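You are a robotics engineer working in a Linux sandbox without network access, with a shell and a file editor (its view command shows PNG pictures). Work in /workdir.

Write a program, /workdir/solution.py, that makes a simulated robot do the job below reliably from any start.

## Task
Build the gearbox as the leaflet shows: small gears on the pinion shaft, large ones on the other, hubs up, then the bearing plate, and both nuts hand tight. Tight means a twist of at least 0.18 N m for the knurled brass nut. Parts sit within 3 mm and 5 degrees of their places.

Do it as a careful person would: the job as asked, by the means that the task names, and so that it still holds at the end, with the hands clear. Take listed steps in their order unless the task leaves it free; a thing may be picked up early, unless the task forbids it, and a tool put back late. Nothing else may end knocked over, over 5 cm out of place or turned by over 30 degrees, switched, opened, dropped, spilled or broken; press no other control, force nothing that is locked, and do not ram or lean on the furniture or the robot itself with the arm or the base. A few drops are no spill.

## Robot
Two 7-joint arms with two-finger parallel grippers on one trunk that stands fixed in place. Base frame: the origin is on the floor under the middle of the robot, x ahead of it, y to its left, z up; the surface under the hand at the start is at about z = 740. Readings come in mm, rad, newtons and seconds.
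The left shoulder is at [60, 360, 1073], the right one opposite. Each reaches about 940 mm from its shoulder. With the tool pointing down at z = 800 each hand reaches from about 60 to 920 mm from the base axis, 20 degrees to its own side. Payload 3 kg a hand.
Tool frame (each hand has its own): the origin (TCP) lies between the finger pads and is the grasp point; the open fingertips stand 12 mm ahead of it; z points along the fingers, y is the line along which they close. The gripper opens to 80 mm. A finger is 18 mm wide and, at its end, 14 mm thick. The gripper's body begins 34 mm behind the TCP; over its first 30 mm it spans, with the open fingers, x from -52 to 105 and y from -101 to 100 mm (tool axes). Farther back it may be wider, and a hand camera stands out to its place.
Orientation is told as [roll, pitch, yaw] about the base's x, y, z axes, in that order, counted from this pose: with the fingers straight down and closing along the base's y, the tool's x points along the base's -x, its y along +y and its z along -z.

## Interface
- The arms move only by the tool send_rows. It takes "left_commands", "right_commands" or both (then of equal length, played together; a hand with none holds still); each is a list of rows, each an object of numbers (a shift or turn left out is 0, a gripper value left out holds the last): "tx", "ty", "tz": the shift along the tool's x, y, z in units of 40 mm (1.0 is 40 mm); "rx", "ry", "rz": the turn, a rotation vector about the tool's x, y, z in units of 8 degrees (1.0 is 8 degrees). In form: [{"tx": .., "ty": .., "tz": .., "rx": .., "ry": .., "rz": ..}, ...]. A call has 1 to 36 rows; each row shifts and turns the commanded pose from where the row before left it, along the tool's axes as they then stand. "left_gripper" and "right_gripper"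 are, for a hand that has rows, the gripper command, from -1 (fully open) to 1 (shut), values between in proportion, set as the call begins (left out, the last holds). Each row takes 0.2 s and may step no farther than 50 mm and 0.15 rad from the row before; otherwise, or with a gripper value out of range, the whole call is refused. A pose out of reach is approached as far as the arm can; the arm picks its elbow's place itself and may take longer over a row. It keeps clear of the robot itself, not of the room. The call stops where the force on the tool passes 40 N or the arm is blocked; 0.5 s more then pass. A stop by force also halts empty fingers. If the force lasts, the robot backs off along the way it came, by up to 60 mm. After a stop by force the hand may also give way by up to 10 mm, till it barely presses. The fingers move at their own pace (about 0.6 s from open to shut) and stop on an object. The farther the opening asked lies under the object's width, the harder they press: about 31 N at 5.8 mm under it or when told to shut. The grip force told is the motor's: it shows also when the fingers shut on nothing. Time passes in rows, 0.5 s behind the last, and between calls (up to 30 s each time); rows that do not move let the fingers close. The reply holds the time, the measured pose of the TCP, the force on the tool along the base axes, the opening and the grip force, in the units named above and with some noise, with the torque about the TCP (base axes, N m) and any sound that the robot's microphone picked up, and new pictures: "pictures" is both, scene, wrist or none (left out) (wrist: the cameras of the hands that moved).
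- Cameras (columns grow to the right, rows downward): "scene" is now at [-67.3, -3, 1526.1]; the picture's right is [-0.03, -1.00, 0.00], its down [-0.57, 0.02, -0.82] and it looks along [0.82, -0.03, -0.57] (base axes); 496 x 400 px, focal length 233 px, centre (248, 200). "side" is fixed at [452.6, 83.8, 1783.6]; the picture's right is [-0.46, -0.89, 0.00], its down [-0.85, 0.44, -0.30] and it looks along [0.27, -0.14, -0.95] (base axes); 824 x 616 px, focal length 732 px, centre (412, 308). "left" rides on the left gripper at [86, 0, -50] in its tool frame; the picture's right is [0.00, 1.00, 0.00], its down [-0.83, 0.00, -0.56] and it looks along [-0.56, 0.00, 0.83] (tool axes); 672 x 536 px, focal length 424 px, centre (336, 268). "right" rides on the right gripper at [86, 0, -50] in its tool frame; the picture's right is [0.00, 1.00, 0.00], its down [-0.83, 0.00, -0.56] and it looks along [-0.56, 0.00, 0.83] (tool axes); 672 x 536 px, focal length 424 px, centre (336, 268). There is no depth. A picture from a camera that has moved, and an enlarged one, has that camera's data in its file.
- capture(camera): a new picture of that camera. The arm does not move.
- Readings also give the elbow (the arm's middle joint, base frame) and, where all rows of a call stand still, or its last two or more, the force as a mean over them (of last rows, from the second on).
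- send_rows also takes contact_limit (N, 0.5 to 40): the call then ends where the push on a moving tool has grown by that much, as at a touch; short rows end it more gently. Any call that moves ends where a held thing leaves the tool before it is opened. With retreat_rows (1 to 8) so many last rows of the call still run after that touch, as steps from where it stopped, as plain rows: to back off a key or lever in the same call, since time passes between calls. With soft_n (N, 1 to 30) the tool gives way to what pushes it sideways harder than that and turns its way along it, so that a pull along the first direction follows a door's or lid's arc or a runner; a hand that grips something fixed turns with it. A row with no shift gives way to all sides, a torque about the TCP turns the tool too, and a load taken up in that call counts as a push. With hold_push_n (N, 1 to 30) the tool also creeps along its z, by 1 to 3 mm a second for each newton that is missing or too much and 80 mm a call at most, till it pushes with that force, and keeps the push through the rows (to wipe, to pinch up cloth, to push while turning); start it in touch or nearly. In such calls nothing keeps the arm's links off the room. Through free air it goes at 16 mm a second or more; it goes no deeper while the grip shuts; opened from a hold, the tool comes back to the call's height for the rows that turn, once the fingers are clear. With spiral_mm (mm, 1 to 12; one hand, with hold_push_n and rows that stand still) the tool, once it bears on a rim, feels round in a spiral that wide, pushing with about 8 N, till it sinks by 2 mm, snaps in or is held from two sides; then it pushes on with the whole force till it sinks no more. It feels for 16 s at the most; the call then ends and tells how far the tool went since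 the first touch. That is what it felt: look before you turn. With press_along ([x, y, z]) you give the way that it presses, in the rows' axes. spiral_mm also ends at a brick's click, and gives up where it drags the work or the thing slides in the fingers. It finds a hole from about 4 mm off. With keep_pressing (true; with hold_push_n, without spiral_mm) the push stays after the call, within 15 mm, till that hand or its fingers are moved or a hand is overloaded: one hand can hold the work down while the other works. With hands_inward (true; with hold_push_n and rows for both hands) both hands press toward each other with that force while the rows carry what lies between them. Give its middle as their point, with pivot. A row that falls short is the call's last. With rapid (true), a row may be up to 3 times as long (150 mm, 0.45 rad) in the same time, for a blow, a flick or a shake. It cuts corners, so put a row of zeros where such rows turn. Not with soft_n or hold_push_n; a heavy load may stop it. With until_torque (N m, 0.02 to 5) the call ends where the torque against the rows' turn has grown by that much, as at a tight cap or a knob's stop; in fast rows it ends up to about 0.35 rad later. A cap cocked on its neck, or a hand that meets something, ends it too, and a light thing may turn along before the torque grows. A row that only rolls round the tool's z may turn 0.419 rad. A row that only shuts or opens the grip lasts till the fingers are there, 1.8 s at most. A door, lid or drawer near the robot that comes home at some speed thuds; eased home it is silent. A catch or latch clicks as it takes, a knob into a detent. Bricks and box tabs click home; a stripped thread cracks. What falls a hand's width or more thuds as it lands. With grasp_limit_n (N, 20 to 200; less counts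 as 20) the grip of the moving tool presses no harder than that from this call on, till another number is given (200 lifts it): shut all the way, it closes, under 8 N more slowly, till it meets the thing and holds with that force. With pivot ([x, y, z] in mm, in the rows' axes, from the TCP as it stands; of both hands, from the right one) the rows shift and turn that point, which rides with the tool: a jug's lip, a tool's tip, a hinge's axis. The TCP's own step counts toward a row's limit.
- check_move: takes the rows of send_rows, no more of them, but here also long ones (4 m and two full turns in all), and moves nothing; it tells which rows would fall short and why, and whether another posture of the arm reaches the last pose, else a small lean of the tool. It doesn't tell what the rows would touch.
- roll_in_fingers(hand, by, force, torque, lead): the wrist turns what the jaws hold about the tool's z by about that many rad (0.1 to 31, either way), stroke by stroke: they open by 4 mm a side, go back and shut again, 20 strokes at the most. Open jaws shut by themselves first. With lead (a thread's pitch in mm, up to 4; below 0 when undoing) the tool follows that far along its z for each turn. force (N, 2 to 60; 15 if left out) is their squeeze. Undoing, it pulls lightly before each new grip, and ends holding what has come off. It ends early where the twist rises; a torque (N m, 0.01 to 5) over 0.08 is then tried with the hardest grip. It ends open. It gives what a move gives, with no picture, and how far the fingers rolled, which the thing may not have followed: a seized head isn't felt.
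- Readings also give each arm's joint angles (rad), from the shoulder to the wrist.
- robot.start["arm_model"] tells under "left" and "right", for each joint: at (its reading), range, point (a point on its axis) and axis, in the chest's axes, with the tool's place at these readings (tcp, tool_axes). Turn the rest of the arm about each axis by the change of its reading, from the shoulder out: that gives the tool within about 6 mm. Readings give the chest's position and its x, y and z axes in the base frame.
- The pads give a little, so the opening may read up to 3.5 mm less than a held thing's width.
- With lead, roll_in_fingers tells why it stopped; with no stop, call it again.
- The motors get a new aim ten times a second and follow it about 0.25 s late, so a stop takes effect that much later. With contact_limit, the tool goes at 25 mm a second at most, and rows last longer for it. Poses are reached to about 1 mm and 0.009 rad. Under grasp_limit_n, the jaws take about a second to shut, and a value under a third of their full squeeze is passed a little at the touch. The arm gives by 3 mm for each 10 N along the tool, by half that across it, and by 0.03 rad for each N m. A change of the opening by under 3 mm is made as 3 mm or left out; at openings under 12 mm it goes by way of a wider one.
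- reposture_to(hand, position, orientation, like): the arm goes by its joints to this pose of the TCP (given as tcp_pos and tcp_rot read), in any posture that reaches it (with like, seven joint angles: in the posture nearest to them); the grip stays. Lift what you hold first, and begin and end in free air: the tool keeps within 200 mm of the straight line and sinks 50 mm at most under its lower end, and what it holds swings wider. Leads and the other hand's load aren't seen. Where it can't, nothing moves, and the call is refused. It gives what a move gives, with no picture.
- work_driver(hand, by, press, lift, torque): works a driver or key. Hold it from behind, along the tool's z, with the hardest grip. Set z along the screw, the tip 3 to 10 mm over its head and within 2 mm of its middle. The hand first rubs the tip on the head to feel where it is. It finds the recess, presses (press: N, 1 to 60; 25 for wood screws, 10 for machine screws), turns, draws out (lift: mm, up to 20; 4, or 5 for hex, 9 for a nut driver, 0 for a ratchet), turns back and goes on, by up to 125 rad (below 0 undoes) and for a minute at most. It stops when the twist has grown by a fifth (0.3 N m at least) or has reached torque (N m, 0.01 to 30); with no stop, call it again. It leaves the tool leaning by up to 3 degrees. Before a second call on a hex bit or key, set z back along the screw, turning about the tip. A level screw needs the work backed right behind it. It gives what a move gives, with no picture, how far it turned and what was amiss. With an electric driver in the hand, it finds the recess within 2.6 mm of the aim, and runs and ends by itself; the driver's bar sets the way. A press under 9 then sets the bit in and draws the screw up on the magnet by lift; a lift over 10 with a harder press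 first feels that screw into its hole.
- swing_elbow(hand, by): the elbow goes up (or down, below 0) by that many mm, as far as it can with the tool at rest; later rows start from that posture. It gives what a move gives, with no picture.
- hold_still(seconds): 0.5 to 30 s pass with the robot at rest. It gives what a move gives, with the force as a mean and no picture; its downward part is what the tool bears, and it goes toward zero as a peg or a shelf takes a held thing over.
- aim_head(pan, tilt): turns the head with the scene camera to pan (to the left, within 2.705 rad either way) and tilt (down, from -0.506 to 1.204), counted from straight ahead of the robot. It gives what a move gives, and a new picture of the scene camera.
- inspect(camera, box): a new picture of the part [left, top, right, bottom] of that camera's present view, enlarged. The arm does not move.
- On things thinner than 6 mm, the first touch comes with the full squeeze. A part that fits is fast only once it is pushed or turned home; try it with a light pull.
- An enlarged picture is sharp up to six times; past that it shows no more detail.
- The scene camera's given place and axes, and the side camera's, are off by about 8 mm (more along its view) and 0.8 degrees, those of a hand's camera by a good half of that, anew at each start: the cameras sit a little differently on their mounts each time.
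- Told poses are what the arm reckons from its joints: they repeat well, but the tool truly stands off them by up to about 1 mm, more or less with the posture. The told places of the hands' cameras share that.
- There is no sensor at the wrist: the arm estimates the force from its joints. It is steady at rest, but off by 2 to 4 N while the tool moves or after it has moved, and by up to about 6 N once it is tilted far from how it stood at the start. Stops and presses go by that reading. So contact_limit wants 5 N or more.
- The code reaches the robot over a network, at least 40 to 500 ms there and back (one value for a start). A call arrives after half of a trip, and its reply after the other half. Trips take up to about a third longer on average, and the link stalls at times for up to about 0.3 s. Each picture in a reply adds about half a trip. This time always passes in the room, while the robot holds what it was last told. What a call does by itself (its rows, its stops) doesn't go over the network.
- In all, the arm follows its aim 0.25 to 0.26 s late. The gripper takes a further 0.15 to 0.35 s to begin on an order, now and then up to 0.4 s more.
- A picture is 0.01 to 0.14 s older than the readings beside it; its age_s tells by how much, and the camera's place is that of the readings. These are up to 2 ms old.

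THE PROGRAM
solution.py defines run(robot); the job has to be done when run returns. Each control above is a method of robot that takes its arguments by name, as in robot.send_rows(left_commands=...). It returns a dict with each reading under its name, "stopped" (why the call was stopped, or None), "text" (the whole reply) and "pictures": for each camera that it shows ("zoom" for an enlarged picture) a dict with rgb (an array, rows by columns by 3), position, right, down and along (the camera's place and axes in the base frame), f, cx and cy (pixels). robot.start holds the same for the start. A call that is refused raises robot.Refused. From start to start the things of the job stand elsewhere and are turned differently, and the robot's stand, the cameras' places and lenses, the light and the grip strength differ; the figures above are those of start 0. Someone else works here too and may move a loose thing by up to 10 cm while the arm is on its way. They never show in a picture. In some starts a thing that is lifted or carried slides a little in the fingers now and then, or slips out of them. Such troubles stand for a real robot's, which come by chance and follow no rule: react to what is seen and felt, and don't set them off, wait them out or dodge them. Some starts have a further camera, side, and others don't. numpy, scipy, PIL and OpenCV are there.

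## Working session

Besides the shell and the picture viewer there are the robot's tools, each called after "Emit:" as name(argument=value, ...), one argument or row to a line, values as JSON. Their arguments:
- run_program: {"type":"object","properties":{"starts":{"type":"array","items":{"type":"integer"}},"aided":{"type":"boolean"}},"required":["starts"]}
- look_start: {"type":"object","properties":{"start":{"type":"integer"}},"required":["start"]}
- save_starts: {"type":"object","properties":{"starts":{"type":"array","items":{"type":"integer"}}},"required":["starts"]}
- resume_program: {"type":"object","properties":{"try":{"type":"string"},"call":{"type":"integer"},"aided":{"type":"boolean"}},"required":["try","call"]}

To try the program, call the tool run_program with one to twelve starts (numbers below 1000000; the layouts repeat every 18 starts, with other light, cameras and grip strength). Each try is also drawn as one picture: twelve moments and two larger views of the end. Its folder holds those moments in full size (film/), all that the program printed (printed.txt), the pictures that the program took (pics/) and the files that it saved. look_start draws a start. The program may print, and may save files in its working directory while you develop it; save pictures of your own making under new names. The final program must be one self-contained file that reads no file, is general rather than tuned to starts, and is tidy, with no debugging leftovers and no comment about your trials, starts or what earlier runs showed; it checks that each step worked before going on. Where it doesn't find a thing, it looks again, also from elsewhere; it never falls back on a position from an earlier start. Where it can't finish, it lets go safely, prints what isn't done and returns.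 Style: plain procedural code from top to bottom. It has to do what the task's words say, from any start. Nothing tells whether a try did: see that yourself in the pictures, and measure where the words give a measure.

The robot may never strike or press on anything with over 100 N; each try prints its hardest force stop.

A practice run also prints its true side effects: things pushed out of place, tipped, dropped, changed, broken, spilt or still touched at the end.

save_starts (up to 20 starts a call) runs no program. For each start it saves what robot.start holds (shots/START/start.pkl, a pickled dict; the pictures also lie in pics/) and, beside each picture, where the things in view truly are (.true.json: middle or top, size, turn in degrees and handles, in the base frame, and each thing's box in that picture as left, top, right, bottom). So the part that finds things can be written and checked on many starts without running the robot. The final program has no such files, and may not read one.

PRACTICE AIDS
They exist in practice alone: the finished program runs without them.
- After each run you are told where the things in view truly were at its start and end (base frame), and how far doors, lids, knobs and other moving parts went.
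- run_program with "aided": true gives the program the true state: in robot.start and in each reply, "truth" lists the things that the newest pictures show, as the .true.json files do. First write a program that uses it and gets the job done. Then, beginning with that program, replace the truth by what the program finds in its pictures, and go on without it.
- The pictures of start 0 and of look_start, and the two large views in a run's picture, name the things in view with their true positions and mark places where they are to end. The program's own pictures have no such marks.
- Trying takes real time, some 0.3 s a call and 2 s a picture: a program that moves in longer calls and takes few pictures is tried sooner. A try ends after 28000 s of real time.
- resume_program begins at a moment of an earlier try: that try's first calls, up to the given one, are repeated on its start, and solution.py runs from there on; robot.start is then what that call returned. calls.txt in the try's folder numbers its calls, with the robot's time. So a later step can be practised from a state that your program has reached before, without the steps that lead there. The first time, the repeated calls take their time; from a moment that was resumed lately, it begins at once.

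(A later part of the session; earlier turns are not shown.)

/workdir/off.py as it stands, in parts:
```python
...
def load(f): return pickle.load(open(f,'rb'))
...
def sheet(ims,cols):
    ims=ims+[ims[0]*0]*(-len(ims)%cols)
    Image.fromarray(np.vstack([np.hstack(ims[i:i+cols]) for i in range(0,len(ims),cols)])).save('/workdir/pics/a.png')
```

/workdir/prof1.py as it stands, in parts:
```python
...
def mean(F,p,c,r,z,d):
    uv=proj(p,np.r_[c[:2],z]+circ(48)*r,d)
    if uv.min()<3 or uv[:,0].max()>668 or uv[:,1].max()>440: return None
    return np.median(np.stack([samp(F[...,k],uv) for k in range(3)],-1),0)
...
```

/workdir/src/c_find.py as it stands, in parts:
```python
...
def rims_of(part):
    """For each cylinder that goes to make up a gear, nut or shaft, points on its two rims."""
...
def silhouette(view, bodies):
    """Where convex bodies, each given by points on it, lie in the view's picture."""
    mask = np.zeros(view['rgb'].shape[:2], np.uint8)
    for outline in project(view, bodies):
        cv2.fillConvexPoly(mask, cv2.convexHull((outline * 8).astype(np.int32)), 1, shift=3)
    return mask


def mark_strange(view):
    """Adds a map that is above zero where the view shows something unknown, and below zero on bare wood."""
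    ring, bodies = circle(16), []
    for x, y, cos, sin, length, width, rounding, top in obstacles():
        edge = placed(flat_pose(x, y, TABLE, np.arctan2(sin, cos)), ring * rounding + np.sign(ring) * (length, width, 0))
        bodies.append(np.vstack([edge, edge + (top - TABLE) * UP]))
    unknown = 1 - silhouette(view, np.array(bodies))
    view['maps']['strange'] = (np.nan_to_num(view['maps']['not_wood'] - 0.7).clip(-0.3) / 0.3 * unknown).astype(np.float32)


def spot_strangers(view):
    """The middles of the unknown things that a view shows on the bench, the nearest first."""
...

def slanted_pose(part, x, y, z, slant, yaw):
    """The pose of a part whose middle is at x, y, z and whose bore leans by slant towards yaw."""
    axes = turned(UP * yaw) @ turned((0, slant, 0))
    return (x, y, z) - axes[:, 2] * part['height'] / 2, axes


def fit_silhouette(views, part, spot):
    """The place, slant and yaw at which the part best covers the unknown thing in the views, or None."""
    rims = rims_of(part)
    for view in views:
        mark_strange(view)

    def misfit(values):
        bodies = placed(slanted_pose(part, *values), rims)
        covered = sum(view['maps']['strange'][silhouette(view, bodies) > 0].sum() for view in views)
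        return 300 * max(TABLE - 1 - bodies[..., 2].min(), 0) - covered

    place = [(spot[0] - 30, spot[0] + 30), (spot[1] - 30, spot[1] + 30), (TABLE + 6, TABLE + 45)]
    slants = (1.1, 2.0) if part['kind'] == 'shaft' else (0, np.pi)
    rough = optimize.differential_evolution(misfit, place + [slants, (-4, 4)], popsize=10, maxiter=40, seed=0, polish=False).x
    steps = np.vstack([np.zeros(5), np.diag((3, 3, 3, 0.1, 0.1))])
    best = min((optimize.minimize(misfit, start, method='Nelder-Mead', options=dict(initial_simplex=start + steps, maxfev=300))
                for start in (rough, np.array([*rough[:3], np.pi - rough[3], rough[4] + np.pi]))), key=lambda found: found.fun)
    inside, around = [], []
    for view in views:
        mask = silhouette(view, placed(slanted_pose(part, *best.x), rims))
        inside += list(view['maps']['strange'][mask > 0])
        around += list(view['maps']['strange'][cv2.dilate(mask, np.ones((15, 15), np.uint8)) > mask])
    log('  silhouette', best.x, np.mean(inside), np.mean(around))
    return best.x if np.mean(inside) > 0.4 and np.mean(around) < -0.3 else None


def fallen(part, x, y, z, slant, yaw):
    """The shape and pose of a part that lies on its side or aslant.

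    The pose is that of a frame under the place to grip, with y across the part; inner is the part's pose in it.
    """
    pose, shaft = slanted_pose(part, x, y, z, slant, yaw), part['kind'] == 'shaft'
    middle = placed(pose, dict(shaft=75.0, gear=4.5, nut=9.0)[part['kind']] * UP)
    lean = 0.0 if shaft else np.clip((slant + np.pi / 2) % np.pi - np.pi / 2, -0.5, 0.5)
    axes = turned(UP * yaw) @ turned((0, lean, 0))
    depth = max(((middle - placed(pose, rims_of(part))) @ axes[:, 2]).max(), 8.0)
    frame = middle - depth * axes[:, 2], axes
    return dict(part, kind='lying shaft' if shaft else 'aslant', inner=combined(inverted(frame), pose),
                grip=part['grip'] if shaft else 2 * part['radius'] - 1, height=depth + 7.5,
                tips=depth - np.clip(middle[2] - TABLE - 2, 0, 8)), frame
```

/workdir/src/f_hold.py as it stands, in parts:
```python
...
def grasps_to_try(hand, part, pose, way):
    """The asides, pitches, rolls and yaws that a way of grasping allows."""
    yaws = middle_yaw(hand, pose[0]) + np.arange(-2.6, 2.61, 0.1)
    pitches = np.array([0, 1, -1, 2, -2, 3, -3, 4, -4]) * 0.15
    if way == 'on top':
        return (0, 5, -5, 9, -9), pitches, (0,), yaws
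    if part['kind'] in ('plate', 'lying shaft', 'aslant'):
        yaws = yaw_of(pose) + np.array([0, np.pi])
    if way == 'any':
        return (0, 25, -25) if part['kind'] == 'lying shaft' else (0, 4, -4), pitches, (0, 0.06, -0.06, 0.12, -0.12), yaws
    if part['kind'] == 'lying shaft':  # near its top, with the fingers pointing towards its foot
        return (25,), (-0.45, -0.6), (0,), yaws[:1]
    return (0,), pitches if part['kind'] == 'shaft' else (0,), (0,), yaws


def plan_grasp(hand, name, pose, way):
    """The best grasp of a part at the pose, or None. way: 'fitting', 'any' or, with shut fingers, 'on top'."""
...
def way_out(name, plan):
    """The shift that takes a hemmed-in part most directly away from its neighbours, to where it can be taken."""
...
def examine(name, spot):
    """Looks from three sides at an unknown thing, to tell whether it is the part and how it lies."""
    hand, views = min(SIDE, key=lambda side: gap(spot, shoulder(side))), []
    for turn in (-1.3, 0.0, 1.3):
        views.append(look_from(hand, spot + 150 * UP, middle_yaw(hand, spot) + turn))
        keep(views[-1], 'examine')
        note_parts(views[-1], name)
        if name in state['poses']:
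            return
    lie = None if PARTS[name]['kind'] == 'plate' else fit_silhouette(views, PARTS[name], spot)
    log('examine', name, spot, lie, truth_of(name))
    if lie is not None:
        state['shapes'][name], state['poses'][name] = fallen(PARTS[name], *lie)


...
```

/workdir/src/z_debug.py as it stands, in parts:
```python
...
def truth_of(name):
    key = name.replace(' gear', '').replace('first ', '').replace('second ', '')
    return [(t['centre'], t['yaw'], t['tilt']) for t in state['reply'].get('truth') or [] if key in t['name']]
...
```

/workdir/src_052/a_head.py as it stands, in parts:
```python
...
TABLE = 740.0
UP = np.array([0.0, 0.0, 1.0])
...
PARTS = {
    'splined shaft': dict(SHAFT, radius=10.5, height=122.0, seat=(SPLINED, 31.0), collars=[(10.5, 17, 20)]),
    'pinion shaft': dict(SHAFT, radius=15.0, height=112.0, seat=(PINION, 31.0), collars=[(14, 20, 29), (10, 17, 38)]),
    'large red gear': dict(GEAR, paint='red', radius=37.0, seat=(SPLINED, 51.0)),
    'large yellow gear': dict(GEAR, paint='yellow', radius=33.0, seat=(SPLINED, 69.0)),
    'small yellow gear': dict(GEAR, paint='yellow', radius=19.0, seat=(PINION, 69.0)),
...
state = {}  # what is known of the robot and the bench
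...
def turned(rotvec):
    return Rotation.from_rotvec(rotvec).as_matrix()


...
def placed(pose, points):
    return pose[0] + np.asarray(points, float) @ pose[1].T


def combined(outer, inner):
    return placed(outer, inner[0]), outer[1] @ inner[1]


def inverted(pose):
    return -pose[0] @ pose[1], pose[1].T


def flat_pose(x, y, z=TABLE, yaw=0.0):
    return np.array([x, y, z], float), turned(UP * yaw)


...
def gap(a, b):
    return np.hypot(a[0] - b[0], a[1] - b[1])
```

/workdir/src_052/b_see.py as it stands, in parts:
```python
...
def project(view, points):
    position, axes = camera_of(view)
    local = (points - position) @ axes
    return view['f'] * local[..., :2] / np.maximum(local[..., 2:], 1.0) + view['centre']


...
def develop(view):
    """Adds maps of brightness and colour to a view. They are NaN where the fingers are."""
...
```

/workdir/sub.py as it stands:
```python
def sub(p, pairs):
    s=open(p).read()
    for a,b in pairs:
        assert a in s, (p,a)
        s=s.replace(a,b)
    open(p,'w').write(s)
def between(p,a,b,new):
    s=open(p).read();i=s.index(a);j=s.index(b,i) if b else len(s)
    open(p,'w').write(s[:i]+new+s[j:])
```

Emit:
run_program(
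  starts=[0,1,2,3,6,7,8,9],
  aided=true,
)

```text
start 0: the program ran to its end; ended at 150 s after 86 calls; force stops 0; side effects: none; picture: runs/054_start0/film.png
truly, at the start (base frame, mm): pinion shaft middle [855.0, -272.0, 804.0], turned -106.0 degrees; splined shaft middle [836.0, -339.0, 809.0], turned -106.0 degrees; large red marked gear middle [610.0, -265.0, 749.0], turned -63.0 degrees; large yellow marked gear middle [729.0, 220.0, 749.0], turned -114.0 degrees; small yellow marked gear middle [588.0, -374.0, 749.0], turned 106.0 degrees; large green marked gear middle [729.0, -214.0, 749.0], turned -147.0 degrees; small green marked gear middle [599.0, 206.0, 749.0], turned 134.0 degrees; large blue marked gear middle [717.0, -313.0, 749.0], turned -157.0 degrees; small blue marked gear middle [602.0, 299.0, 749.0], turned 171.0 degrees; bearing plate middle [629.0, -44.0, 746.0], turned -85.0 degrees; knurled brass nut middle [606.0, 116.0, 747.0], turned -13.0 degrees; knurled brass nut middle [895.0, 175.0, 747.0], turned -5.0 degrees
truly, at the end (base frame, mm): pinion shaft middle [855.0, -272.0, 804.0], turned -106.0 degrees; splined shaft middle [870.0, -206.0, 749.0], turned 102.0 degrees; large red marked gear middle [610.0, -265.0, 749.0], turned -63.0 degrees; large yellow marked gear middle [729.0, 220.0, 749.0], turned -114.0 degrees; small yellow marked gear middle [588.0, -374.0, 749.0], turned 106.0 degrees; large green marked gear middle [729.0, -214.0, 749.0], turned -147.0 degrees; small green marked gear middle [599.0, 206.0, 749.0], turned 134.0 degrees; large blue marked gear middle [717.0, -313.0, 749.0], turned -157.0 degrees; small blue marked gear middle [602.0, 299.0, 749.0], turned 171.0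 degrees; bearing plate middle [629.0, -44.0, 746.0], turned -85.0 degrees; knurled brass nut middle [606.0, 116.0, 747.0], turned -13.0 degrees; knurled brass nut middle [895.0, 175.0, 747.0], turned -5.0 degrees
Stopped, as the test is over. Not fitted: large red gear, large yellow gear, small yellow gear, large green gear, small green gear, large blue gear, small blue gear, bearing plate, first nut, second nut

start 1: the program ran to its end; ended at 181 s after 84 calls; force stops 0; side effects: none; picture: runs/054_start1/film.png
truly, at the start (base frame, mm): pinion shaft middle [887.0, -235.0, 804.0], turned -87.0 degrees; splined shaft middle [890.0, -305.0, 809.0], turned -87.0 degrees; large red marked gear middle [609.0, -213.0, 749.0], turned -58.0 degrees; large yellow marked gear middle [698.0, 169.0, 749.0], turned -106.0 degrees; small yellow marked gear middle [629.0, -318.0, 749.0], turned 63.0 degrees; large green marked gear middle [780.0, -245.0, 749.0], turned -171.0 degrees; small green marked gear middle [581.0, 186.0, 749.0], turned 140.0 degrees; large blue marked gear middle [786.0, -346.0, 749.0], turned -142.0 degrees; small blue marked gear middle [714.0, 327.0, 749.0], turned 152.0 degrees; bearing plate middle [644.0, -37.0, 746.0], turned -98.0 degrees; knurled brass nut middle [580.0, -33.0, 747.0], turned 10.0 degrees; knurled brass nut middle [773.0, 150.0, 747.0], turned 13.0 degrees; shaft block middle [888.0, -270.0, 752.0], turned -87.0 degrees
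truly, at the end (base frame, mm): pinion shaft middle [886.0, -235.0, 804.0], turned -88.0 degrees; splined shaft middle [889.0, -306.0, 809.0], turned -96.0 degrees; large red marked gear middle [609.0, -213.0, 749.0], turned -58.0 degrees; large yellow marked gear middle [698.0, 169.0, 749.0], turned -106.0 degrees; small yellow marked gear middle [629.0, -318.0, 749.0], turned 63.0 degrees; large green marked gear middle [780.0, -245.0, 749.0], turned -171.0 degrees; small green marked gear middle [581.0, 186.0, 749.0], turned 140.0 degrees; large blue marked gear middle [786.0, -346.0, 749.0], turned -142.0 degrees; small blue marked gear middle [714.0, 327.0, 749.0], turned 152.0 degrees; bearing plate middle [644.0, -37.0, 746.0], turned -98.0 degrees; knurled brass nut middle [580.0, -33.0, 747.0], turned 10.0 degrees; knurled brass nut middle [773.0, 150.0, 747.0], turned 13.0 degrees
Stopped, as the test is over. Not fitted: large red gear, large yellow gear, small yellow gear, large green gear, small green gear, large blue gear, small blue gear, bearing plate, first nut, second nut

start 2: the program ran to its end; ended at 174 s after 86 calls; force stops 0; side effects: none; picture: runs/054_start2/film.png
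truly, at the start (base frame, mm): pinion shaft middle [844.0, -264.0, 804.0], turned -73.0 degrees; splined shaft middle [864.0, -330.0, 809.0], turned -73.0 degrees; large red marked gear middle [605.0, -259.0, 749.0], turned -48.0 degrees; large yellow marked gear middle [711.0, 165.0, 749.0], turned -76.0 degrees; small yellow marked gear middle [577.0, -361.0, 749.0], turned 85.0 degrees; large green marked gear middle [719.0, -245.0, 749.0], turned -136.0 degrees; small green marked gear middle [610.0, 206.0, 749.0], turned 101.0 degrees; large blue marked gear middle [725.0, -373.0, 749.0], turned 167.0 degrees; small blue marked gear middle [750.0, 320.0, 749.0], turned 140.0 degrees; bearing plate middle [625.0, -40.0, 746.0], turned -94.0 degrees; knurled brass nut middle [663.0, 96.0, 747.0], turned 0.0 degrees; knurled brass nut middle [757.0, 246.0, 747.0], turned -9.0 degrees; shaft block middle [854.0, -297.0, 752.0], turned -73.0 degrees
truly, at the end (base frame, mm): pinion shaft middle [843.0, -262.0, 804.0], turned -78.0 degrees; splined shaft middle [864.0, -328.0, 809.0], turned -75.0 degrees; large red marked gear middle [605.0, -259.0, 749.0], turned -48.0 degrees; large yellow marked gear middle [711.0, 165.0, 749.0], turned -76.0 degrees; small yellow marked gear middle [577.0, -361.0, 749.0], turned 85.0 degrees; large green marked gear middle [719.0, -245.0, 749.0], turned -136.0 degrees; small green marked gear middle [610.0, 206.0, 749.0], turned 101.0 degrees; large blue marked gear middle [725.0, -373.0, 749.0], turned 167.0 degrees; small blue marked gear middle [750.0, 320.0, 749.0], turned 140.0 degrees; bearing plate middle [625.0, -40.0, 746.0], turned -94.0 degrees; knurled brass nut middle [663.0, 96.0, 747.0], turned 0.0 degrees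; knurled brass nut middle [757.0, 246.0, 747.0], turned -9.0 degrees
Stopped, as the test is over. Not fitted: large red gear, large yellow gear, small yellow gear, large green gear, small green gear, large blue gear, small blue gear, bearing plate, first nut, second nut

start 3: the program ran to its end; ended at 137 s after 86 calls; force stops 0; side effects: none; picture: runs/054_start3/film.png
truly, at the start (base frame, mm): pinion shaft middle [848.0, -287.0, 804.0], turned -105.0 degrees; splined shaft middle [830.0, -354.0, 809.0], turned -105.0 degrees; large red marked gear middle [617.0, -287.0, 749.0], turned -60.0 degrees; large yellow marked gear middle [728.0, 180.0, 749.0], turned -128.0 degrees; small yellow marked gear middle [622.0, -428.0, 749.0], turned 104.0 degrees; large green marked gear middle [728.0, -263.0, 749.0], turned -121.0 degrees; small green marked gear middle [594.0, 200.0, 749.0], turned 121.0 degrees; large blue marked gear middle [698.0, -392.0, 749.0], turned 177.0 degrees; small blue marked gear middle [624.0, 312.0, 749.0], turned 120.0 degrees; bearing plate middle [589.0, -43.0, 746.0], turned -80.0 degrees; knurled brass nut middle [625.0, 102.0, 747.0], turned -19.0 degrees; knurled brass nut middle [706.0, 267.0, 747.0], turned 18.0 degrees
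truly, at the end (base frame, mm): pinion shaft middle [848.0, -287.0, 804.0], turned -104.0 degrees; splined shaft middle [804.0, -242.0, 749.0], turned 175.0 degrees; large red marked gear middle [617.0, -287.0, 749.0], turned -60.0 degrees; large yellow marked gear middle [728.0, 180.0, 749.0], turned -128.0 degrees; small yellow marked gear middle [622.0, -428.0, 749.0], turned 104.0 degrees; large green marked gear middle [727.0, -264.0, 749.0], turned -121.0 degrees; small green marked gear middle [594.0, 200.0, 749.0], turned 121.0 degrees; large blue marked gear middle [698.0, -392.0, 749.0], turned 177.0 degrees; small blue marked gear middle [624.0, 312.0, 749.0], turned 120.0 degrees; bearing plate middle [589.0, -43.0, 746.0], turned -80.0 degrees; knurled brass nut middle [625.0, 102.0, 747.0], turned -19.0 degrees; knurled brass nut middle [706.0, 267.0, 747.0], turned 18.0 degrees; shaft block middle [839.0, -321.0, 752.0], turned -104.0 degrees
Stopped, as the test is over. Not fitted: large red gear, large yellow gear, small yellow gear, large green gear, small green gear, large blue gear, small blue gear, bearing plate, first nut, second nut

start 6: the program ran to its end; ended at 150 s after 86 calls; force stops 0; side effects: none; picture: runs/054_start6/film.png
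truly, at the start (base frame, mm): pinion shaft middle [848.0, -262.0, 804.0], turned -88.0 degrees; splined shaft middle [851.0, -332.0, 809.0], turned -88.0 degrees; large red marked gear middle [610.0, -239.0, 749.0], turned -86.0 degrees; large yellow marked gear middle [740.0, 202.0, 749.0], turned -95.0 degrees; small yellow marked gear middle [710.0, -437.0, 749.0], turned 88.0 degrees; large green marked gear middle [715.0, -208.0, 749.0], turned -137.0 degrees; small green marked gear middle [653.0, 92.0, 749.0], turned 99.0 degrees; large blue marked gear middle [729.0, -348.0, 749.0], turned -137.0 degrees; small blue marked gear middle [592.0, 286.0, 749.0], turned 168.0 degrees; bearing plate middle [581.0, -60.0, 746.0], turned -74.0 degrees; knurled brass nut middle [672.0, 162.0, 747.0], turned 16.0 degrees; knurled brass nut middle [842.0, 118.0, 747.0], turned 8.0 degrees; shaft block middle [849.0, -297.0, 752.0], turned -88.0 degrees
truly, at the end (base frame, mm): pinion shaft middle [848.0, -262.0, 804.0], turned -88.0 degrees; splined shaft middle [726.0, -258.0, 749.0], turned -89.0 degrees; large red marked gear middle [610.0, -239.0, 749.0], turned -86.0 degrees; large yellow marked gear middle [740.0, 202.0, 749.0], turned -95.0 degrees; small yellow marked gear middle [710.0, -437.0, 749.0], turned 88.0 degrees; large green marked gear middle [715.0, -208.0, 749.0], turned -137.0 degrees; small green marked gear middle [653.0, 92.0, 749.0], turned 99.0 degrees; large blue marked gear middle [729.0, -348.0, 749.0], turned -137.0 degrees; small blue marked gear middle [592.0, 286.0, 749.0], turned 168.0 degrees; bearing plate middle [581.0, -60.0, 746.0], turned -74.0 degrees; knurled brass nut middle [672.0, 162.0, 747.0], turned 16.0 degrees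; knurled brass nut middle [842.0, 118.0, 747.0], turned 8.0 degrees
Stopped, as the test is over. Not fitted: large red gear, large yellow gear, small yellow gear, large green gear, small green gear, large blue gear, small blue gear, bearing plate, first nut, second nut

start 7: the program ran to its end; ended at 172 s after 86 calls; force stops 0; side effects: none; picture: runs/054_start7/film.png
truly, at the start (base frame, mm): pinion shaft middle [844.0, -318.0, 804.0], turned -78.0 degrees; splined shaft middle [859.0, -386.0, 809.0], turned -78.0 degrees; large red marked gear middle [621.0, -278.0, 749.0], turned -81.0 degrees; large yellow marked gear middle [700.0, 175.0, 749.0], turned -91.0 degrees; small yellow marked gear middle [611.0, -364.0, 749.0], turned 130.0 degrees; large green marked gear middle [738.0, -245.0, 749.0], turned -118.0 degrees; small green marked gear middle [609.0, 217.0, 749.0], turned 101.0 degrees; large blue marked gear middle [736.0, -395.0, 749.0], turned -142.0 degrees; small blue marked gear middle [724.0, 280.0, 749.0], turned 141.0 degrees; bearing plate middle [615.0, -134.0, 746.0], turned -59.0 degrees; knurled brass nut middle [640.0, 29.0, 747.0], turned 19.0 degrees; knurled brass nut middle [794.0, 275.0, 747.0], turned -27.0 degrees
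truly, at the end (base frame, mm): pinion shaft middle [774.0, -332.0, 760.0], turned -79.0 degrees; splined shaft middle [819.0, -270.0, 801.0], turned -77.0 degrees; large red marked gear middle [621.0, -278.0, 749.0], turned -81.0 degrees; large yellow marked gear middle [700.0, 175.0, 749.0], turned -91.0 degrees; small yellow marked gear middle [611.0, -364.0, 749.0], turned 130.0 degrees; large green marked gear middle [738.0, -245.0, 749.0], turned -118.0 degrees; small green marked gear middle [609.0, 217.0, 749.0], turned 101.0 degrees; large blue marked gear middle [736.0, -395.0, 749.0], turned -142.0 degrees; small blue marked gear middle [724.0, 280.0, 749.0], turned 141.0 degrees; bearing plate middle [615.0, -134.0, 746.0], turned -59.0 degrees; knurled brass nut middle [640.0, 29.0, 747.0], turned 19.0 degrees; knurled brass nut middle [794.0, 275.0, 747.0], turned -27.0 degrees; shaft block middle [848.0, -351.0, 752.0], turned -77.0 degrees
Stopped, as the test is over. Not fitted: large red gear, large yellow gear, small yellow gear, large green gear, small green gear, large blue gear, small blue gear, bearing plate, first nut, second nut

start 8: the program ran to its end; ended at 174 s after 86 calls; force stops 0; side effects: none; picture: runs/054_start8/film.png
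truly, at the start (base frame, mm): pinion shaft middle [841.0, -244.0, 804.0], turned -95.0 degrees; splined shaft middle [835.0, -314.0, 809.0], turned -95.0 degrees; large red marked gear middle [622.0, -242.0, 749.0], turned -53.0 degrees; large yellow marked gear middle [706.0, 182.0, 749.0], turned -89.0 degrees; small yellow marked gear middle [623.0, -345.0, 749.0], turned 112.0 degrees; large green marked gear middle [735.0, -238.0, 749.0], turned -161.0 degrees; small green marked gear middle [602.0, 210.0, 749.0], turned 136.0 degrees; large blue marked gear middle [725.0, -377.0, 749.0], turned -157.0 degrees; small blue marked gear middle [716.0, 302.0, 749.0], turned 157.0 degrees; bearing plate middle [573.0, -37.0, 746.0], turned -81.0 degrees; knurled brass nut middle [688.0, 13.0, 747.0], turned 21.0 degrees; knurled brass nut middle [778.0, 220.0, 747.0], turned -13.0 degrees; shaft block middle [838.0, -279.0, 752.0], turned -95.0 degrees
truly, at the end (base frame, mm): pinion shaft middle [783.0, -268.0, 752.0], turned -4.0 degrees; splined shaft middle [835.0, -314.0, 809.0], turned -99.0 degrees; large red marked gear middle [622.0, -242.0, 749.0], turned -53.0 degrees; large yellow marked gear middle [706.0, 182.0, 749.0], turned -89.0 degrees; small yellow marked gear middle [623.0, -345.0, 749.0], turned 112.0 degrees; large green marked gear middle [729.0, -239.0, 749.0], turned -174.0 degrees; small green marked gear middle [602.0, 210.0, 749.0], turned 136.0 degrees; large blue marked gear middle [725.0, -377.0, 749.0], turned -157.0 degrees; small blue marked gear middle [716.0, 302.0, 749.0], turned 157.0 degrees; bearing plate middle [573.0, -37.0, 746.0], turned -81.0 degrees; knurled brass nut middle [688.0, 13.0, 747.0], turned 21.0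 degrees; knurled brass nut middle [778.0, 220.0, 747.0], turned -13.0 degrees
Stopped, as the test is over. Not fitted: large red gear, large yellow gear, small yellow gear, large green gear, small green gear, large blue gear, small blue gear, bearing plate, first nut, second nut

start 9: the program ran to its end; ended at 153 s after 86 calls; force stops 0; side effects: none; picture: runs/054_start9/film.png
truly, at the start (base frame, mm): pinion shaft middle [842.0, -288.0, 804.0], turned -88.0 degrees; splined shaft middle [845.0, -358.0, 809.0], turned -88.0 degrees; large red marked gear middle [609.0, -250.0, 749.0], turned -81.0 degrees; large yellow marked gear middle [690.0, 167.0, 749.0], turned -79.0 degrees; small yellow marked gear middle [635.0, -360.0, 749.0], turned 101.0 degrees; large green marked gear middle [737.0, -238.0, 749.0], turned -157.0 degrees; small green marked gear middle [573.0, 165.0, 749.0], turned 125.0 degrees; large blue marked gear middle [746.0, -359.0, 749.0], turned -163.0 degrees; small blue marked gear middle [641.0, 259.0, 749.0], turned 159.0 degrees; bearing plate middle [591.0, -54.0, 746.0], turned -78.0 degrees; knurled brass nut middle [596.0, 73.0, 747.0], turned -28.0 degrees; knurled brass nut middle [831.0, 201.0, 747.0], turned -6.0 degrees
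truly, at the end (base frame, mm): pinion shaft middle [842.0, -248.0, 766.0], turned -141.0 degrees; splined shaft middle [846.0, -359.0, 809.0], turned -89.0 degrees; large red marked gear middle [609.0, -250.0, 749.0], turned -81.0 degrees; large yellow marked gear middle [690.0, 167.0, 749.0], turned -79.0 degrees; small yellow marked gear middle [635.0, -360.0, 749.0], turned 101.0 degrees; large green marked gear middle [737.0, -238.0, 749.0], turned -157.0 degrees; small green marked gear middle [573.0, 165.0, 749.0], turned 125.0 degrees; large blue marked gear middle [746.0, -359.0, 749.0], turned -163.0 degrees; small blue marked gear middle [641.0, 259.0, 749.0], turned 159.0 degrees; bearing plate middle [591.0, -54.0, 746.0], turned -78.0 degrees; knurled brass nut middle [596.0, 73.0, 747.0], turned -28.0 degrees; knurled brass nut middle [831.0, 201.0, 747.0], turned -6.0 degrees; shaft block middle [844.0, -324.0, 752.0], turned -88.0 degrees
Stopped, as the test is over. Not fitted: large red gear, large yellow gear, small yellow gear, large green gear, small green gear, large blue gear, small blue gear, bearing plate, first nut, second nut
```

```bash
cd /workdir && grep -h "DROP\|STOP" runs/054*/log.txt | cut -c1-200
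cat > t27.py <<'E'
import sys
exec(open('/workdir/off.py').read())
for f in ('d_move','e_survey','f_hold','g_fit'): exec(open(f'/workdir/src/{f}.py').read())
log=lambda *a:None
def kv(f):
    d=load(f);state.update(mount=d['mount'],gains=d['gains'],housing=d['housing'],poses=dict(d['poses']),leaflet=d['leaflet'],shapes=d['shapes'],touches=[],held={},fitted=d['fitted'],sockets=d['sockets'])
    if d['block'] is not None: state['block']=d['block']
    d['rgb']=cv2.imdecode(d['rgb'],1);develop(d);return d
E
cat > t28.py <<'E'
exec(open('/workdir/t27.py').read())
ims=[]
for r in sorted(glob.glob('runs/054*')):
    for k in ('spl','pin'):
        fs=sorted(glob.glob(f'{r}/*examine_{k}.pkl'))
        v=kv(fs[1]);ims.append(cv2.resize(v['rgb'][20:420,136:536],(300,300),interpolation=cv2.INTER_AREA))
sheet(ims,4)
E
python t28.py
```

```text
89 #51 DROP splined shaft socket [835.5 -339.3 748.0] at [817.3 -283.4 947.6] k 3 ((splined shaft (870.0 -206.0 749.0) 92))
126 #73 DROP pinion shaft socket [855.3 -272.4 748.0] at [854.6 -272.4 942.5] k 0 ((pinion shaft (855.0 -272.0 804.0) 0))
106 #50 DROP splined shaft socket [889.8 -304.7 748.0] at [889.9 -304.7 888.1] k 0 ((splined shaft (889.0 -306.0 809.0) 0))
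151 #71 DROP pinion shaft socket [886.9 -235.0 748.0] at [886.0 -235.8 877.6] k 0 ((pinion shaft (886.0 -235.0 804.0) 0))
101 #51 DROP splined shaft socket [863.7 -329.9 748.0] at [863.7 -329.5 889.2] k 0 ((splined shaft (864.0 -330.0 809.0) 0))
145 #73 DROP pinion shaft socket [842.6 -263.3 748.0] at [843.2 -263.8 876.5] k 0 ((pinion shaft (843.0 -262.0 804.0) 0))
82 #51 DROP splined shaft socket [830.5 -355.0 748.0] at [830.4 -354.8 948.4] k 0 ((splined shaft (804.0 -242.0 749.0) 92))
118 #73 DROP pinion shaft socket [848.1 -287.1 748.0] at [847.7 -287.9 877.0] k 0 ((pinion shaft (848.0 -287.0 804.0) 0))
89 #51 DROP splined shaft socket [850.6 -331.8 748.0] at [829.6 -277.4 946.4] k 3 ((splined shaft (726.0 -258.0 749.0) 92))
126 #73 DROP pinion shaft socket [847.3 -262.1 748.0] at [847.7 -261.5 878.6] k 0 ((pinion shaft (848.0 -262.0 804.0) 0))
102 #51 DROP splined shaft socket [858.6 -385.6 748.0] at [827.2 -295.4 948.0] k 5 ((splined shaft (819.0 -270.0 801.0) 0))
145 #73 DROP pinion shaft socket [843.6 -317.5 748.0] at [844.4 -317.2 918.5] k 0 ((pinion shaft (774.0 -332.0 760.0) 105))
102 #51 DROP splined shaft socket [835.4 -312.7 748.0] at [835.1 -313.0 888.3] k 0 ((splined shaft (835.0 -314.0 809.0) 0))
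147 #73 DROP pinion shaft socket [841.4 -243.1 748.0] at [811.7 -171.6 937.3] k 4 ((pinion shaft (783.0 -268.0 752.0) 95))
88 #51 DROP splined shaft socket [845.5 -357.7 748.0] at [845.8 -358.5 888.6] k 0 ((splined shaft (846.0 -358.0 809.0) 0))
128 #73 DROP pinion shaft socket [842.5 -288.3 748.0] at [828.8 -250.9 936.7] k 2 ((pinion shaft (842.0 -248.0 766.0) 70))
```

View /workdir/pics/a.png

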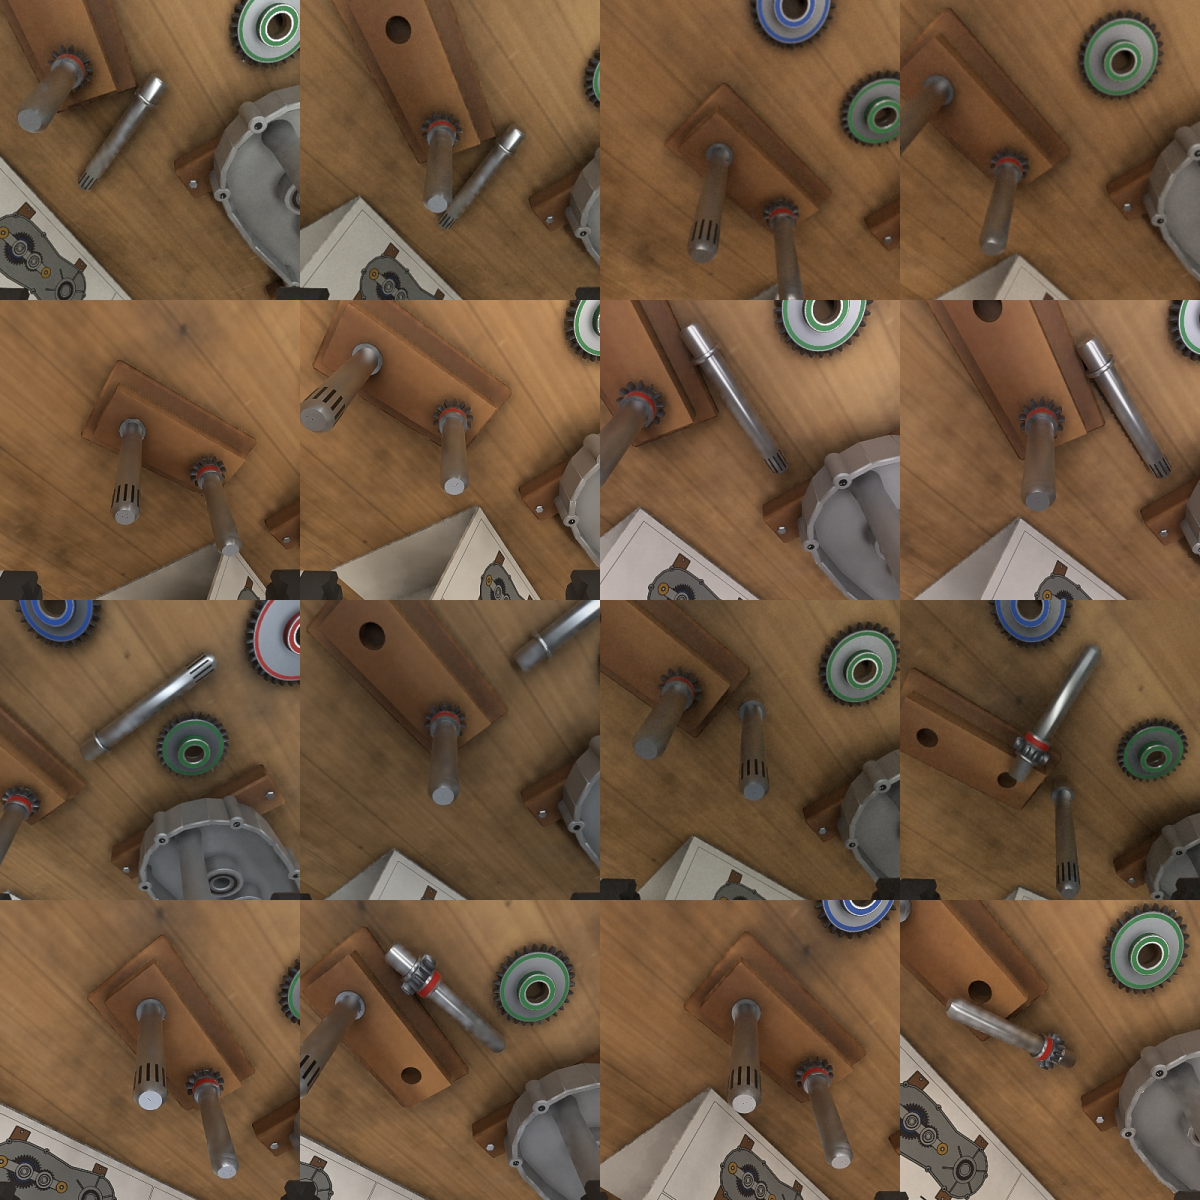

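```bash
cd /workdir && python - <<'E'
exec(open('sub.py').read())
between('src/c_find.py',"    place = [(spot[0] - 30","def fallen(",'''    wide = part['height'] / 2 + 15
    place = [(spot[0] - wide, spot[0] + wide), (spot[1] - wide, spot[1] + wide), (TABLE + 6, TABLE + 45)]
    slants = (0.9, 2.2) if part['kind'] == 'shaft' else (0, np.pi)
    rough = optimize.differential_evolution(misfit, place + [slants, (-4, 4)], popsize=14, maxiter=50, seed=0, polish=False).x
    steps = np.vstack([np.zeros(5), np.diag((3, 3, 3, 0.1, 0.1))])
    best = min((optimize.minimize(misfit, start, method='Nelder-Mead', options=dict(initial_simplex=start + steps, maxfev=300))
                for start in (rough, np.array([*rough[:3], np.pi - rough[3], rough[4] + np.pi]))), key=lambda found: found.fun)
    inside, around = [], []
    for view in views:
        mask = silhouette(view, placed(slanted_pose(part, *best.x), rims))
        inside += list(view['maps']['strange'][mask > 0])
        around += list(view['maps']['strange'][cv2.dilate(mask, np.ones((15, 15), np.uint8)) > mask])
    log('  silhouette', best.x, np.mean(inside), np.mean(around), np.mean(np.array(inside)!=0), np.mean(np.array(around)!=0))
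    state['last'] = best.x
    return best.x if np.mean(inside) > 0.4 and np.mean(around) < -0.3 else None


''')
E
cat > t29.py <<'E'
exec(open('/workdir/t27.py').read())
np.set_printoptions(precision=2,suppress=True)
log=print
ims=[]
for s,k in ((0,'spl'),(3,'spl'),(6,'spl'),(7,'pin'),(8,'pin'),(9,'pin')):
    r=f'runs/054_start{s}';name='splined shaft' if k=='spl' else 'pinion shaft';part=PARTS[name]
    first=[kv(f) for f in sorted(glob.glob(f'{r}/*first_{k}.pkl'))]
    vs=[kv(f) for f in sorted(glob.glob(f'{r}/*examine_{k}.pkl'))]
    T=[t for t in vs[1]['truth'] if t['name']==name][0]
    sp=[spot_strangers(v) for v in first]
    print('==',s,k,T['centre'],T['tilt'],T['yaw'],sp)
    spot=min(sp[0]+sp[1],key=lambda p:gap(p,T['centre']))
    t=time.time();fit_silhouette(vs,part,spot);x=state['last']
    shape,pose=fallen(part,*x);state['shapes'][name]=shape
    P=[plan_grasp('right',name,pose,w) for w in ('fitting','any','on top')]
    print('   ',round(time.time()-t,1),[p and round(p['room'],1) for p in P])
    for v in vs[1:2]:
        m=silhouette(v,placed(slanted_pose(part,*x),rims_of(part)))
        im=v['rgb'].copy();im[(cv2.dilate(m,np.ones((3,3),np.uint8))>m)]=(255,0,255)
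        c=project(v,x[:3]).astype(int).clip(100,None)
        st=np.dstack([(v['maps']['strange']*120+128).astype(np.uint8)]*3)
        ims+=[cv2.resize(a[c[1]-100:c[1]+100,c[0]-100:c[0]+100],(300,300)) for a in (im,st)]
sheet(ims,4)
E
python t29.py
```

```text
== 0 spl [870.0, -206.0, 749.0] 92 102.0 [[array([ 837.7 , -218.54,  750.  ]), array([ 894.49, -197.02,  750.  ])], [array([ 869.25, -206.02,  750.  ])]]
  silhouette [ 847.48 -273.95  754.02    1.63    1.94] 0.08052924 -0.04733075 0.126204656199242 0.24420160570918822
    2.9 [None, None, None]
== 3 spl [804.0, -242.0, 749.0] 92 175.0 [[array([ 804.45, -242.69,  750.  ])], [array([ 804.53, -242.03,  750.  ])]]
  silhouette [ 804.77 -243.09  750.02    1.62    1.51] 0.57209295 -0.78037167 0.930884931254037 0.795776
    2.0 [None, np.float64(7.2), np.float64(9.9)]
== 6 spl [726.0, -258.0, 749.0] 92 -89.0 [[array([ 724.88, -257.83,  750.  ])], [array([ 726.21, -258.  ,  750.  ])]]
  silhouette [ 726.2  -257.9   749.46    1.59    3.15] 0.61518645 -0.99397105 1.0 1.0
    2.5 [None, None, np.float64(10.4)]
== 7 pin [774.0, -332.0, 760.0] 105 -79.0 [[array([ 765.27, -334.47,  750.  ]), array([ 877.84, -242.  ,  750.  ])], [array([ 766.71, -331.97,  750.  ]), array([ 856.52, -218.86,  750.  ])]]
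  silhouette [ 775.21 -331.25  761.44    1.84   -2.89] 0.48487523 -0.6632144 0.6959882992060176 0.6851341551849166
    1.9 [None, np.float64(8.0), np.float64(18.3)]
== 8 pin [783.0, -268.0, 752.0] 95 -4.0 [[array([ 783.11, -267.67,  750.  ])], [array([ 783.23, -270.02,  750.  ]), array([928.69,  36.32, 750.  ])]]
  silhouette [ 783.51 -268.14  752.57    1.66    1.73] 0.6289193 -0.76034826 0.9155879581411497 0.7812543651347954
    1.9 [None, None, np.float64(8.8)]
== 9 pin [842.0, -248.0, 766.0] 70 -141.0 [[array([ 839.98, -224.37,  750.  ])], [array([ 840.54, -226.51,  750.  ]), array([ 915.19, -406.87,  750.  ])]]
  silhouette [ 842.36 -248.26  766.6     1.2     4.96] 0.33377695 -0.4943045 0.5355291096735963 0.510549143571271
    2.0 [None, None, np.float64(17.0)]
```

View /workdir/pics/a.png

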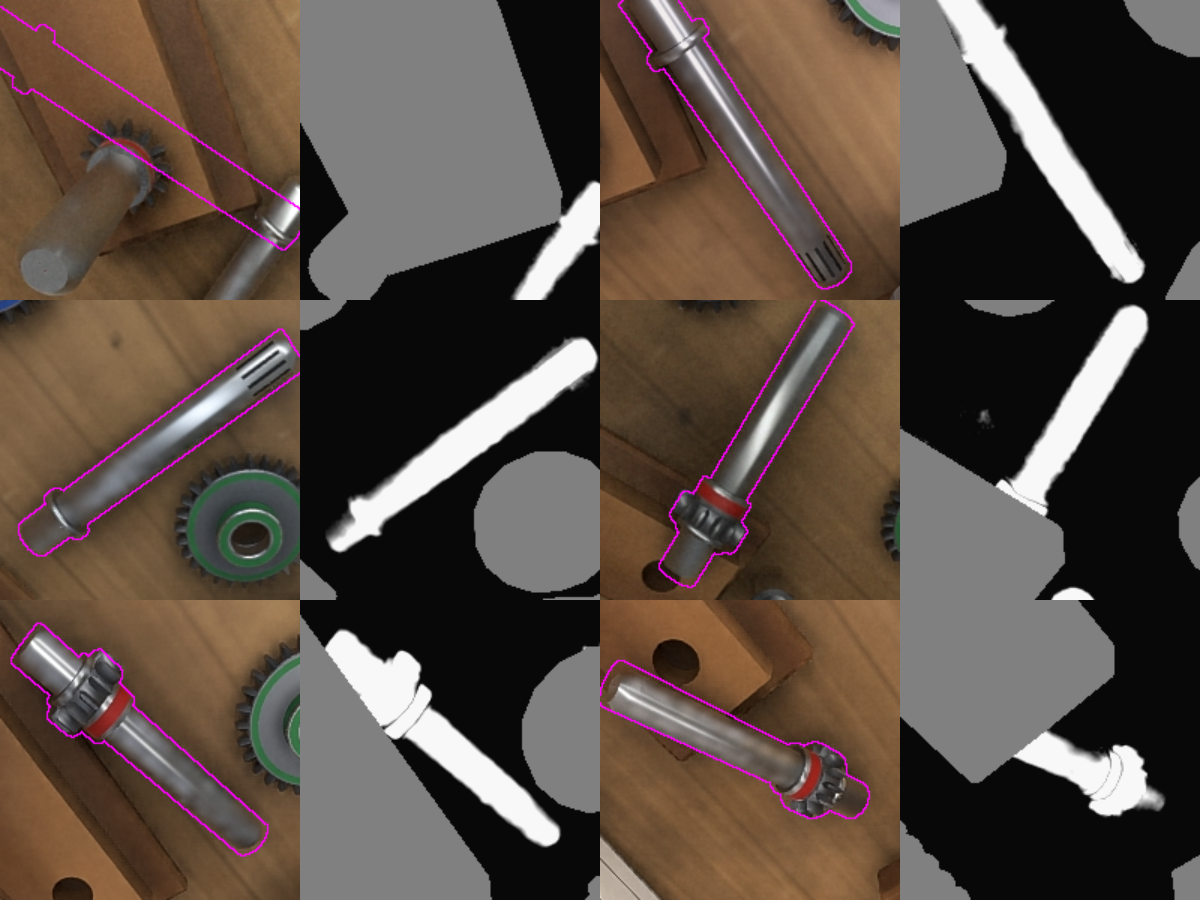

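```bash
cd /workdir && python - <<'E'
exec(open('sub.py').read())
between('src/c_find.py',"def slanted_pose(",None,'''def fit_silhouette(views, part, spot):
    """The pose in which the part best covers the unknown thing at the spot in the views, or None."""
    rims = rims_of(part)
    for view in views:
        mark_strange(view)

    def pose_of(along, across, height, slant, yaw):
        axes = turned(UP * yaw) @ turned((0, slant, 0))
        return placed(flat_pose(*spot[:2], TABLE, yaw), (along, across, height)) - axes[:, 2] * part['height'] / 2, axes

    def misfit(values):
        bodies = placed(pose_of(*values), rims)
        covered = sum(view['maps']['strange'][silhouette(view, bodies) > 0].sum() for view in views)
        return 300 * max(TABLE - 1 - bodies[..., 2].min(), 0) - covered

    along, slants = (50, (0.9, 2.2)) if part['kind'] == 'shaft' else (25, (0, np.pi))
    bounds = [(-along, along), (-20, 20), (6, 45), slants, (-4, 4)]
    rough = optimize.differential_evolution(misfit, bounds, popsize=14, maxiter=50, seed=0, polish=False).x
    steps = np.vstack([np.zeros(5), np.diag((3, 3, 3, 0.1, 0.1))])
    fits = [optimize.minimize(misfit, start, method='Nelder-Mead', options=dict(initial_simplex=start + steps, maxfev=300))
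            for start in (rough, rough * (-1, -1, 1, -1, 1) + (0, 0, 0, np.pi, np.pi))]  # either end first
    pose, inside, around = pose_of(*min(fits, key=lambda found: found.fun).x), [], []
    for view in views:
        mask = silhouette(view, placed(pose, rims))
        inside += list(view['maps']['strange'][mask > 0])
        around += list(view['maps']['strange'][cv2.dilate(mask, np.ones((15, 15), np.uint8)) > mask])
    shown, bare = np.count_nonzero(inside), np.count_nonzero(around)
    log('  silhouette', placed(pose, UP * part['height'] / 2), pose[1][:, 2], sum(inside) / max(shown, 1), sum(around) / max(bare, 1), shown / len(inside), [f.fun for f in fits])
    state['last'] = pose
    return pose if shown > 0.3 * len(inside) and sum(inside) > 0.4 * shown and sum(around) < -0.8 * bare else None


def fallen(part, pose):
    """The shape and pose to reckon with for a part that lies on its side or aslant.

    That pose is of a frame under the place to grip, with y across the part; inner is the part's pose in it.
    """
    shaft, bore = part['kind'] == 'shaft', pose[1][:, 2]
    middle = placed(pose, dict(shaft=75.0, gear=4.5, nut=9.0)[part['kind']] * UP)
    lean = 0.0 if shaft else np.clip((np.arccos(bore[2]) + np.pi / 2) % np.pi - np.pi / 2, -0.5, 0.5)
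    axes = turned(UP * np.arctan2(bore[1], bore[0])) @ turned((0, lean, 0))
    reach = min(8 + 25 * shaft * abs(bore[2]), middle[2] - TABLE - 2)
    depth = max(((middle - placed(pose, rims_of(part))) @ axes[:, 2]).max(), reach)
    frame = middle - depth * axes[:, 2], axes
    return dict(part, kind='lying shaft' if shaft else 'aslant', inner=combined(inverted(frame), pose),
                grip=part['grip'] if shaft else 2 * part['radius'] - 1, height=depth + 7.5, tips=depth - reach), frame
''')
between('src/f_hold.py',"    if way == 'any':\n        return (0, 25","    return (0,), pitches if","""    rolls, lying = (0, 0.06, -0.06, 0.12, -0.12), part['kind'] == 'lying shaft'
    if way == 'any':
        return ((0, 25, -25), pitches[:5], rolls, yaws) if lying else ((0, 4, -4), pitches, rolls, yaws)
    if lying:  # only if it lies level: near its top, with the fingers pointing towards its foot
        return (25,), (-0.45, -0.6) if abs(part['inner'][1][2, 2]) < 0.12 else (), (0,), yaws[:1]
""")
sub('src/f_hold.py',[
("""    lie = None if PARTS[name]['kind'] == 'plate' else fit_silhouette(views, PARTS[name], spot)
    log('examine', name, spot, lie, truth_of(name))
    if lie is not None:
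        state['shapes'][name], state['poses'][name] = fallen(PARTS[name], *lie)
""","""    pose = None if PARTS[name]['kind'] == 'plate' else fit_silhouette(views, PARTS[name], spot)
    log('examine', name, spot, pose is not None, truth_of(name))
    if pose is not None:
        state['shapes'][name], state['poses'][name] = fallen(PARTS[name], pose)
"""),
("spot + 150 * UP","spot + 170 * UP"),
])
sub('src/c_find.py',[("view['maps']['strange'] = (np.nan","view['maps']['strange'] = (np.nan")])
sub('t29.py',[("fallen(part,*x)","fallen(part,x)"),("slanted_pose(part,*x)","x"),("project(v,x[:3])","project(v,placed(x,UP*60))"),
("[p and round(p['room'],1) for p in P])","[p and round(p['room'],1) for p in P]);t=time.time()\n    if P[2] and not P[1]: print('    way out',way_out(name,P[2]),time.time()-t)")])
E
python t29.py
```

```text
== 0 spl [870.0, -206.0, 749.0] 92 102.0 [[array([ 837.7 , -218.54,  750.  ]), array([ 894.49, -197.02,  750.  ])], [array([ 869.25, -206.02,  750.  ])]]
  silhouette [ 869.56 -206.5   750.01] [ 0.94  0.35 -0.05] 0.49231858283620417 -0.9988780300730552 0.9912901810890407 [np.float64(-7441.1381439100915), np.float64(-7788.4755859375)]
    2.0 [None, None, np.float64(13.4)]Traceback (most recent call last):
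  File "/workdir/t29.py", line 17, in <module>
    if P[2] and not P[1]: print('    way out',way_out(name,P[2]),time.time()-t)
                                              ~~~~~~~^^^^^^^^^^^
  File "<string>", line 179, in way_out
KeyError: 'splined shaft'
```

```bash
cd /workdir && sed -i "s/state\['shapes'\]\[name\]=shape/state['shapes'][name]=shape;state['poses'][name]=pose/" t29.py && python t29.py | sed 's/np.float64//g; s/array//g'
```

```text
== 0 spl [870.0, -206.0, 749.0] 92 102.0 [[([ 837.7 , -218.54,  750.  ]), ([ 894.49, -197.02,  750.  ])], [([ 869.25, -206.02,  750.  ])]]
  silhouette [ 869.56 -206.5   750.01] [ 0.94  0.35 -0.05] 0.49231858283620417 -0.9988780300730552 0.9912901810890407 [(-7441.1381439100915), (-7788.4755859375)]
    1.9 [None, None, (13.4)]
    way out None 0.18613958358764648
== 3 spl [804.0, -242.0, 749.0] 92 175.0 [[([ 804.45, -242.69,  750.  ])], [([ 804.53, -242.03,  750.  ])]]
  silhouette [ 804.6  -242.8   749.71] [ 0.07  1.   -0.05] 0.6111272846968838 -0.9887718649185518 0.939109094276718 [(-12394.271484375), (-11898.37109375)]
    1.4 [None, (7.4), (10.1)]
== 6 spl [726.0, -258.0, 749.0] 92 -89.0 [[([ 724.88, -257.83,  750.  ])], [([ 726.21, -258.  ,  750.  ])]]
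  silhouette [ 726.18 -257.85  749.99] [-1.   -0.01  0.  ] 0.6119668779283802 -0.994552828998777 1.0 [(-11330.5966796875), (-11428.4833984375)]
    1.6 [None, None, (10.5)]
    way out [-17.22 -41.57   0.  ] 0.23201298713684082
== 7 pin [774.0, -332.0, 760.0] 105 -79.0 [[([ 765.27, -334.47,  750.  ]), ([ 877.84, -242.  ,  750.  ])], [([ 766.71, -331.97,  750.  ]), ([ 856.52, -218.86,  750.  ])]]
  silhouette [ 775.52 -331.29  762.28] [-0.93 -0.22 -0.28] 0.7043319492429392 -0.9637292096763452 0.6900109426293575 [(-9326.76953125), (-6639.62109375)]
    1.6 [None, (6.8), (18.7)]
== 8 pin [783.0, -268.0, 752.0] 95 -4.0 [[([ 783.11, -267.67,  750.  ])], [([ 783.23, -270.02,  750.  ]), ([928.69,  36.32, 750.  ])]]
  silhouette [ 783.18 -268.35  752.22] [-0.16  0.98 -0.09] 0.6893784034527807 -0.9781363476281879 0.9191677865711015 [(-12730.7607421875), (-9789.0)]
    1.4 [None, None, (8.5)]
    way out None 0.8268635272979736
== 9 pin [842.0, -248.0, 766.0] 70 -141.0 [[([ 839.98, -224.37,  750.  ])], [([ 840.54, -226.51,  750.  ]), ([ 915.19, -406.87,  750.  ])]]
  silhouette [ 842.46 -247.92  766.32] [ 0.23 -0.9   0.36] 0.6242463240586136 -0.9722041196029644 0.538122149514178 [(-6776.193359375), (-5887.423828125)]
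    1.8 [None, None, (16.6)]
    way out [-45.   0.   0.] 1.3669066429138184
```

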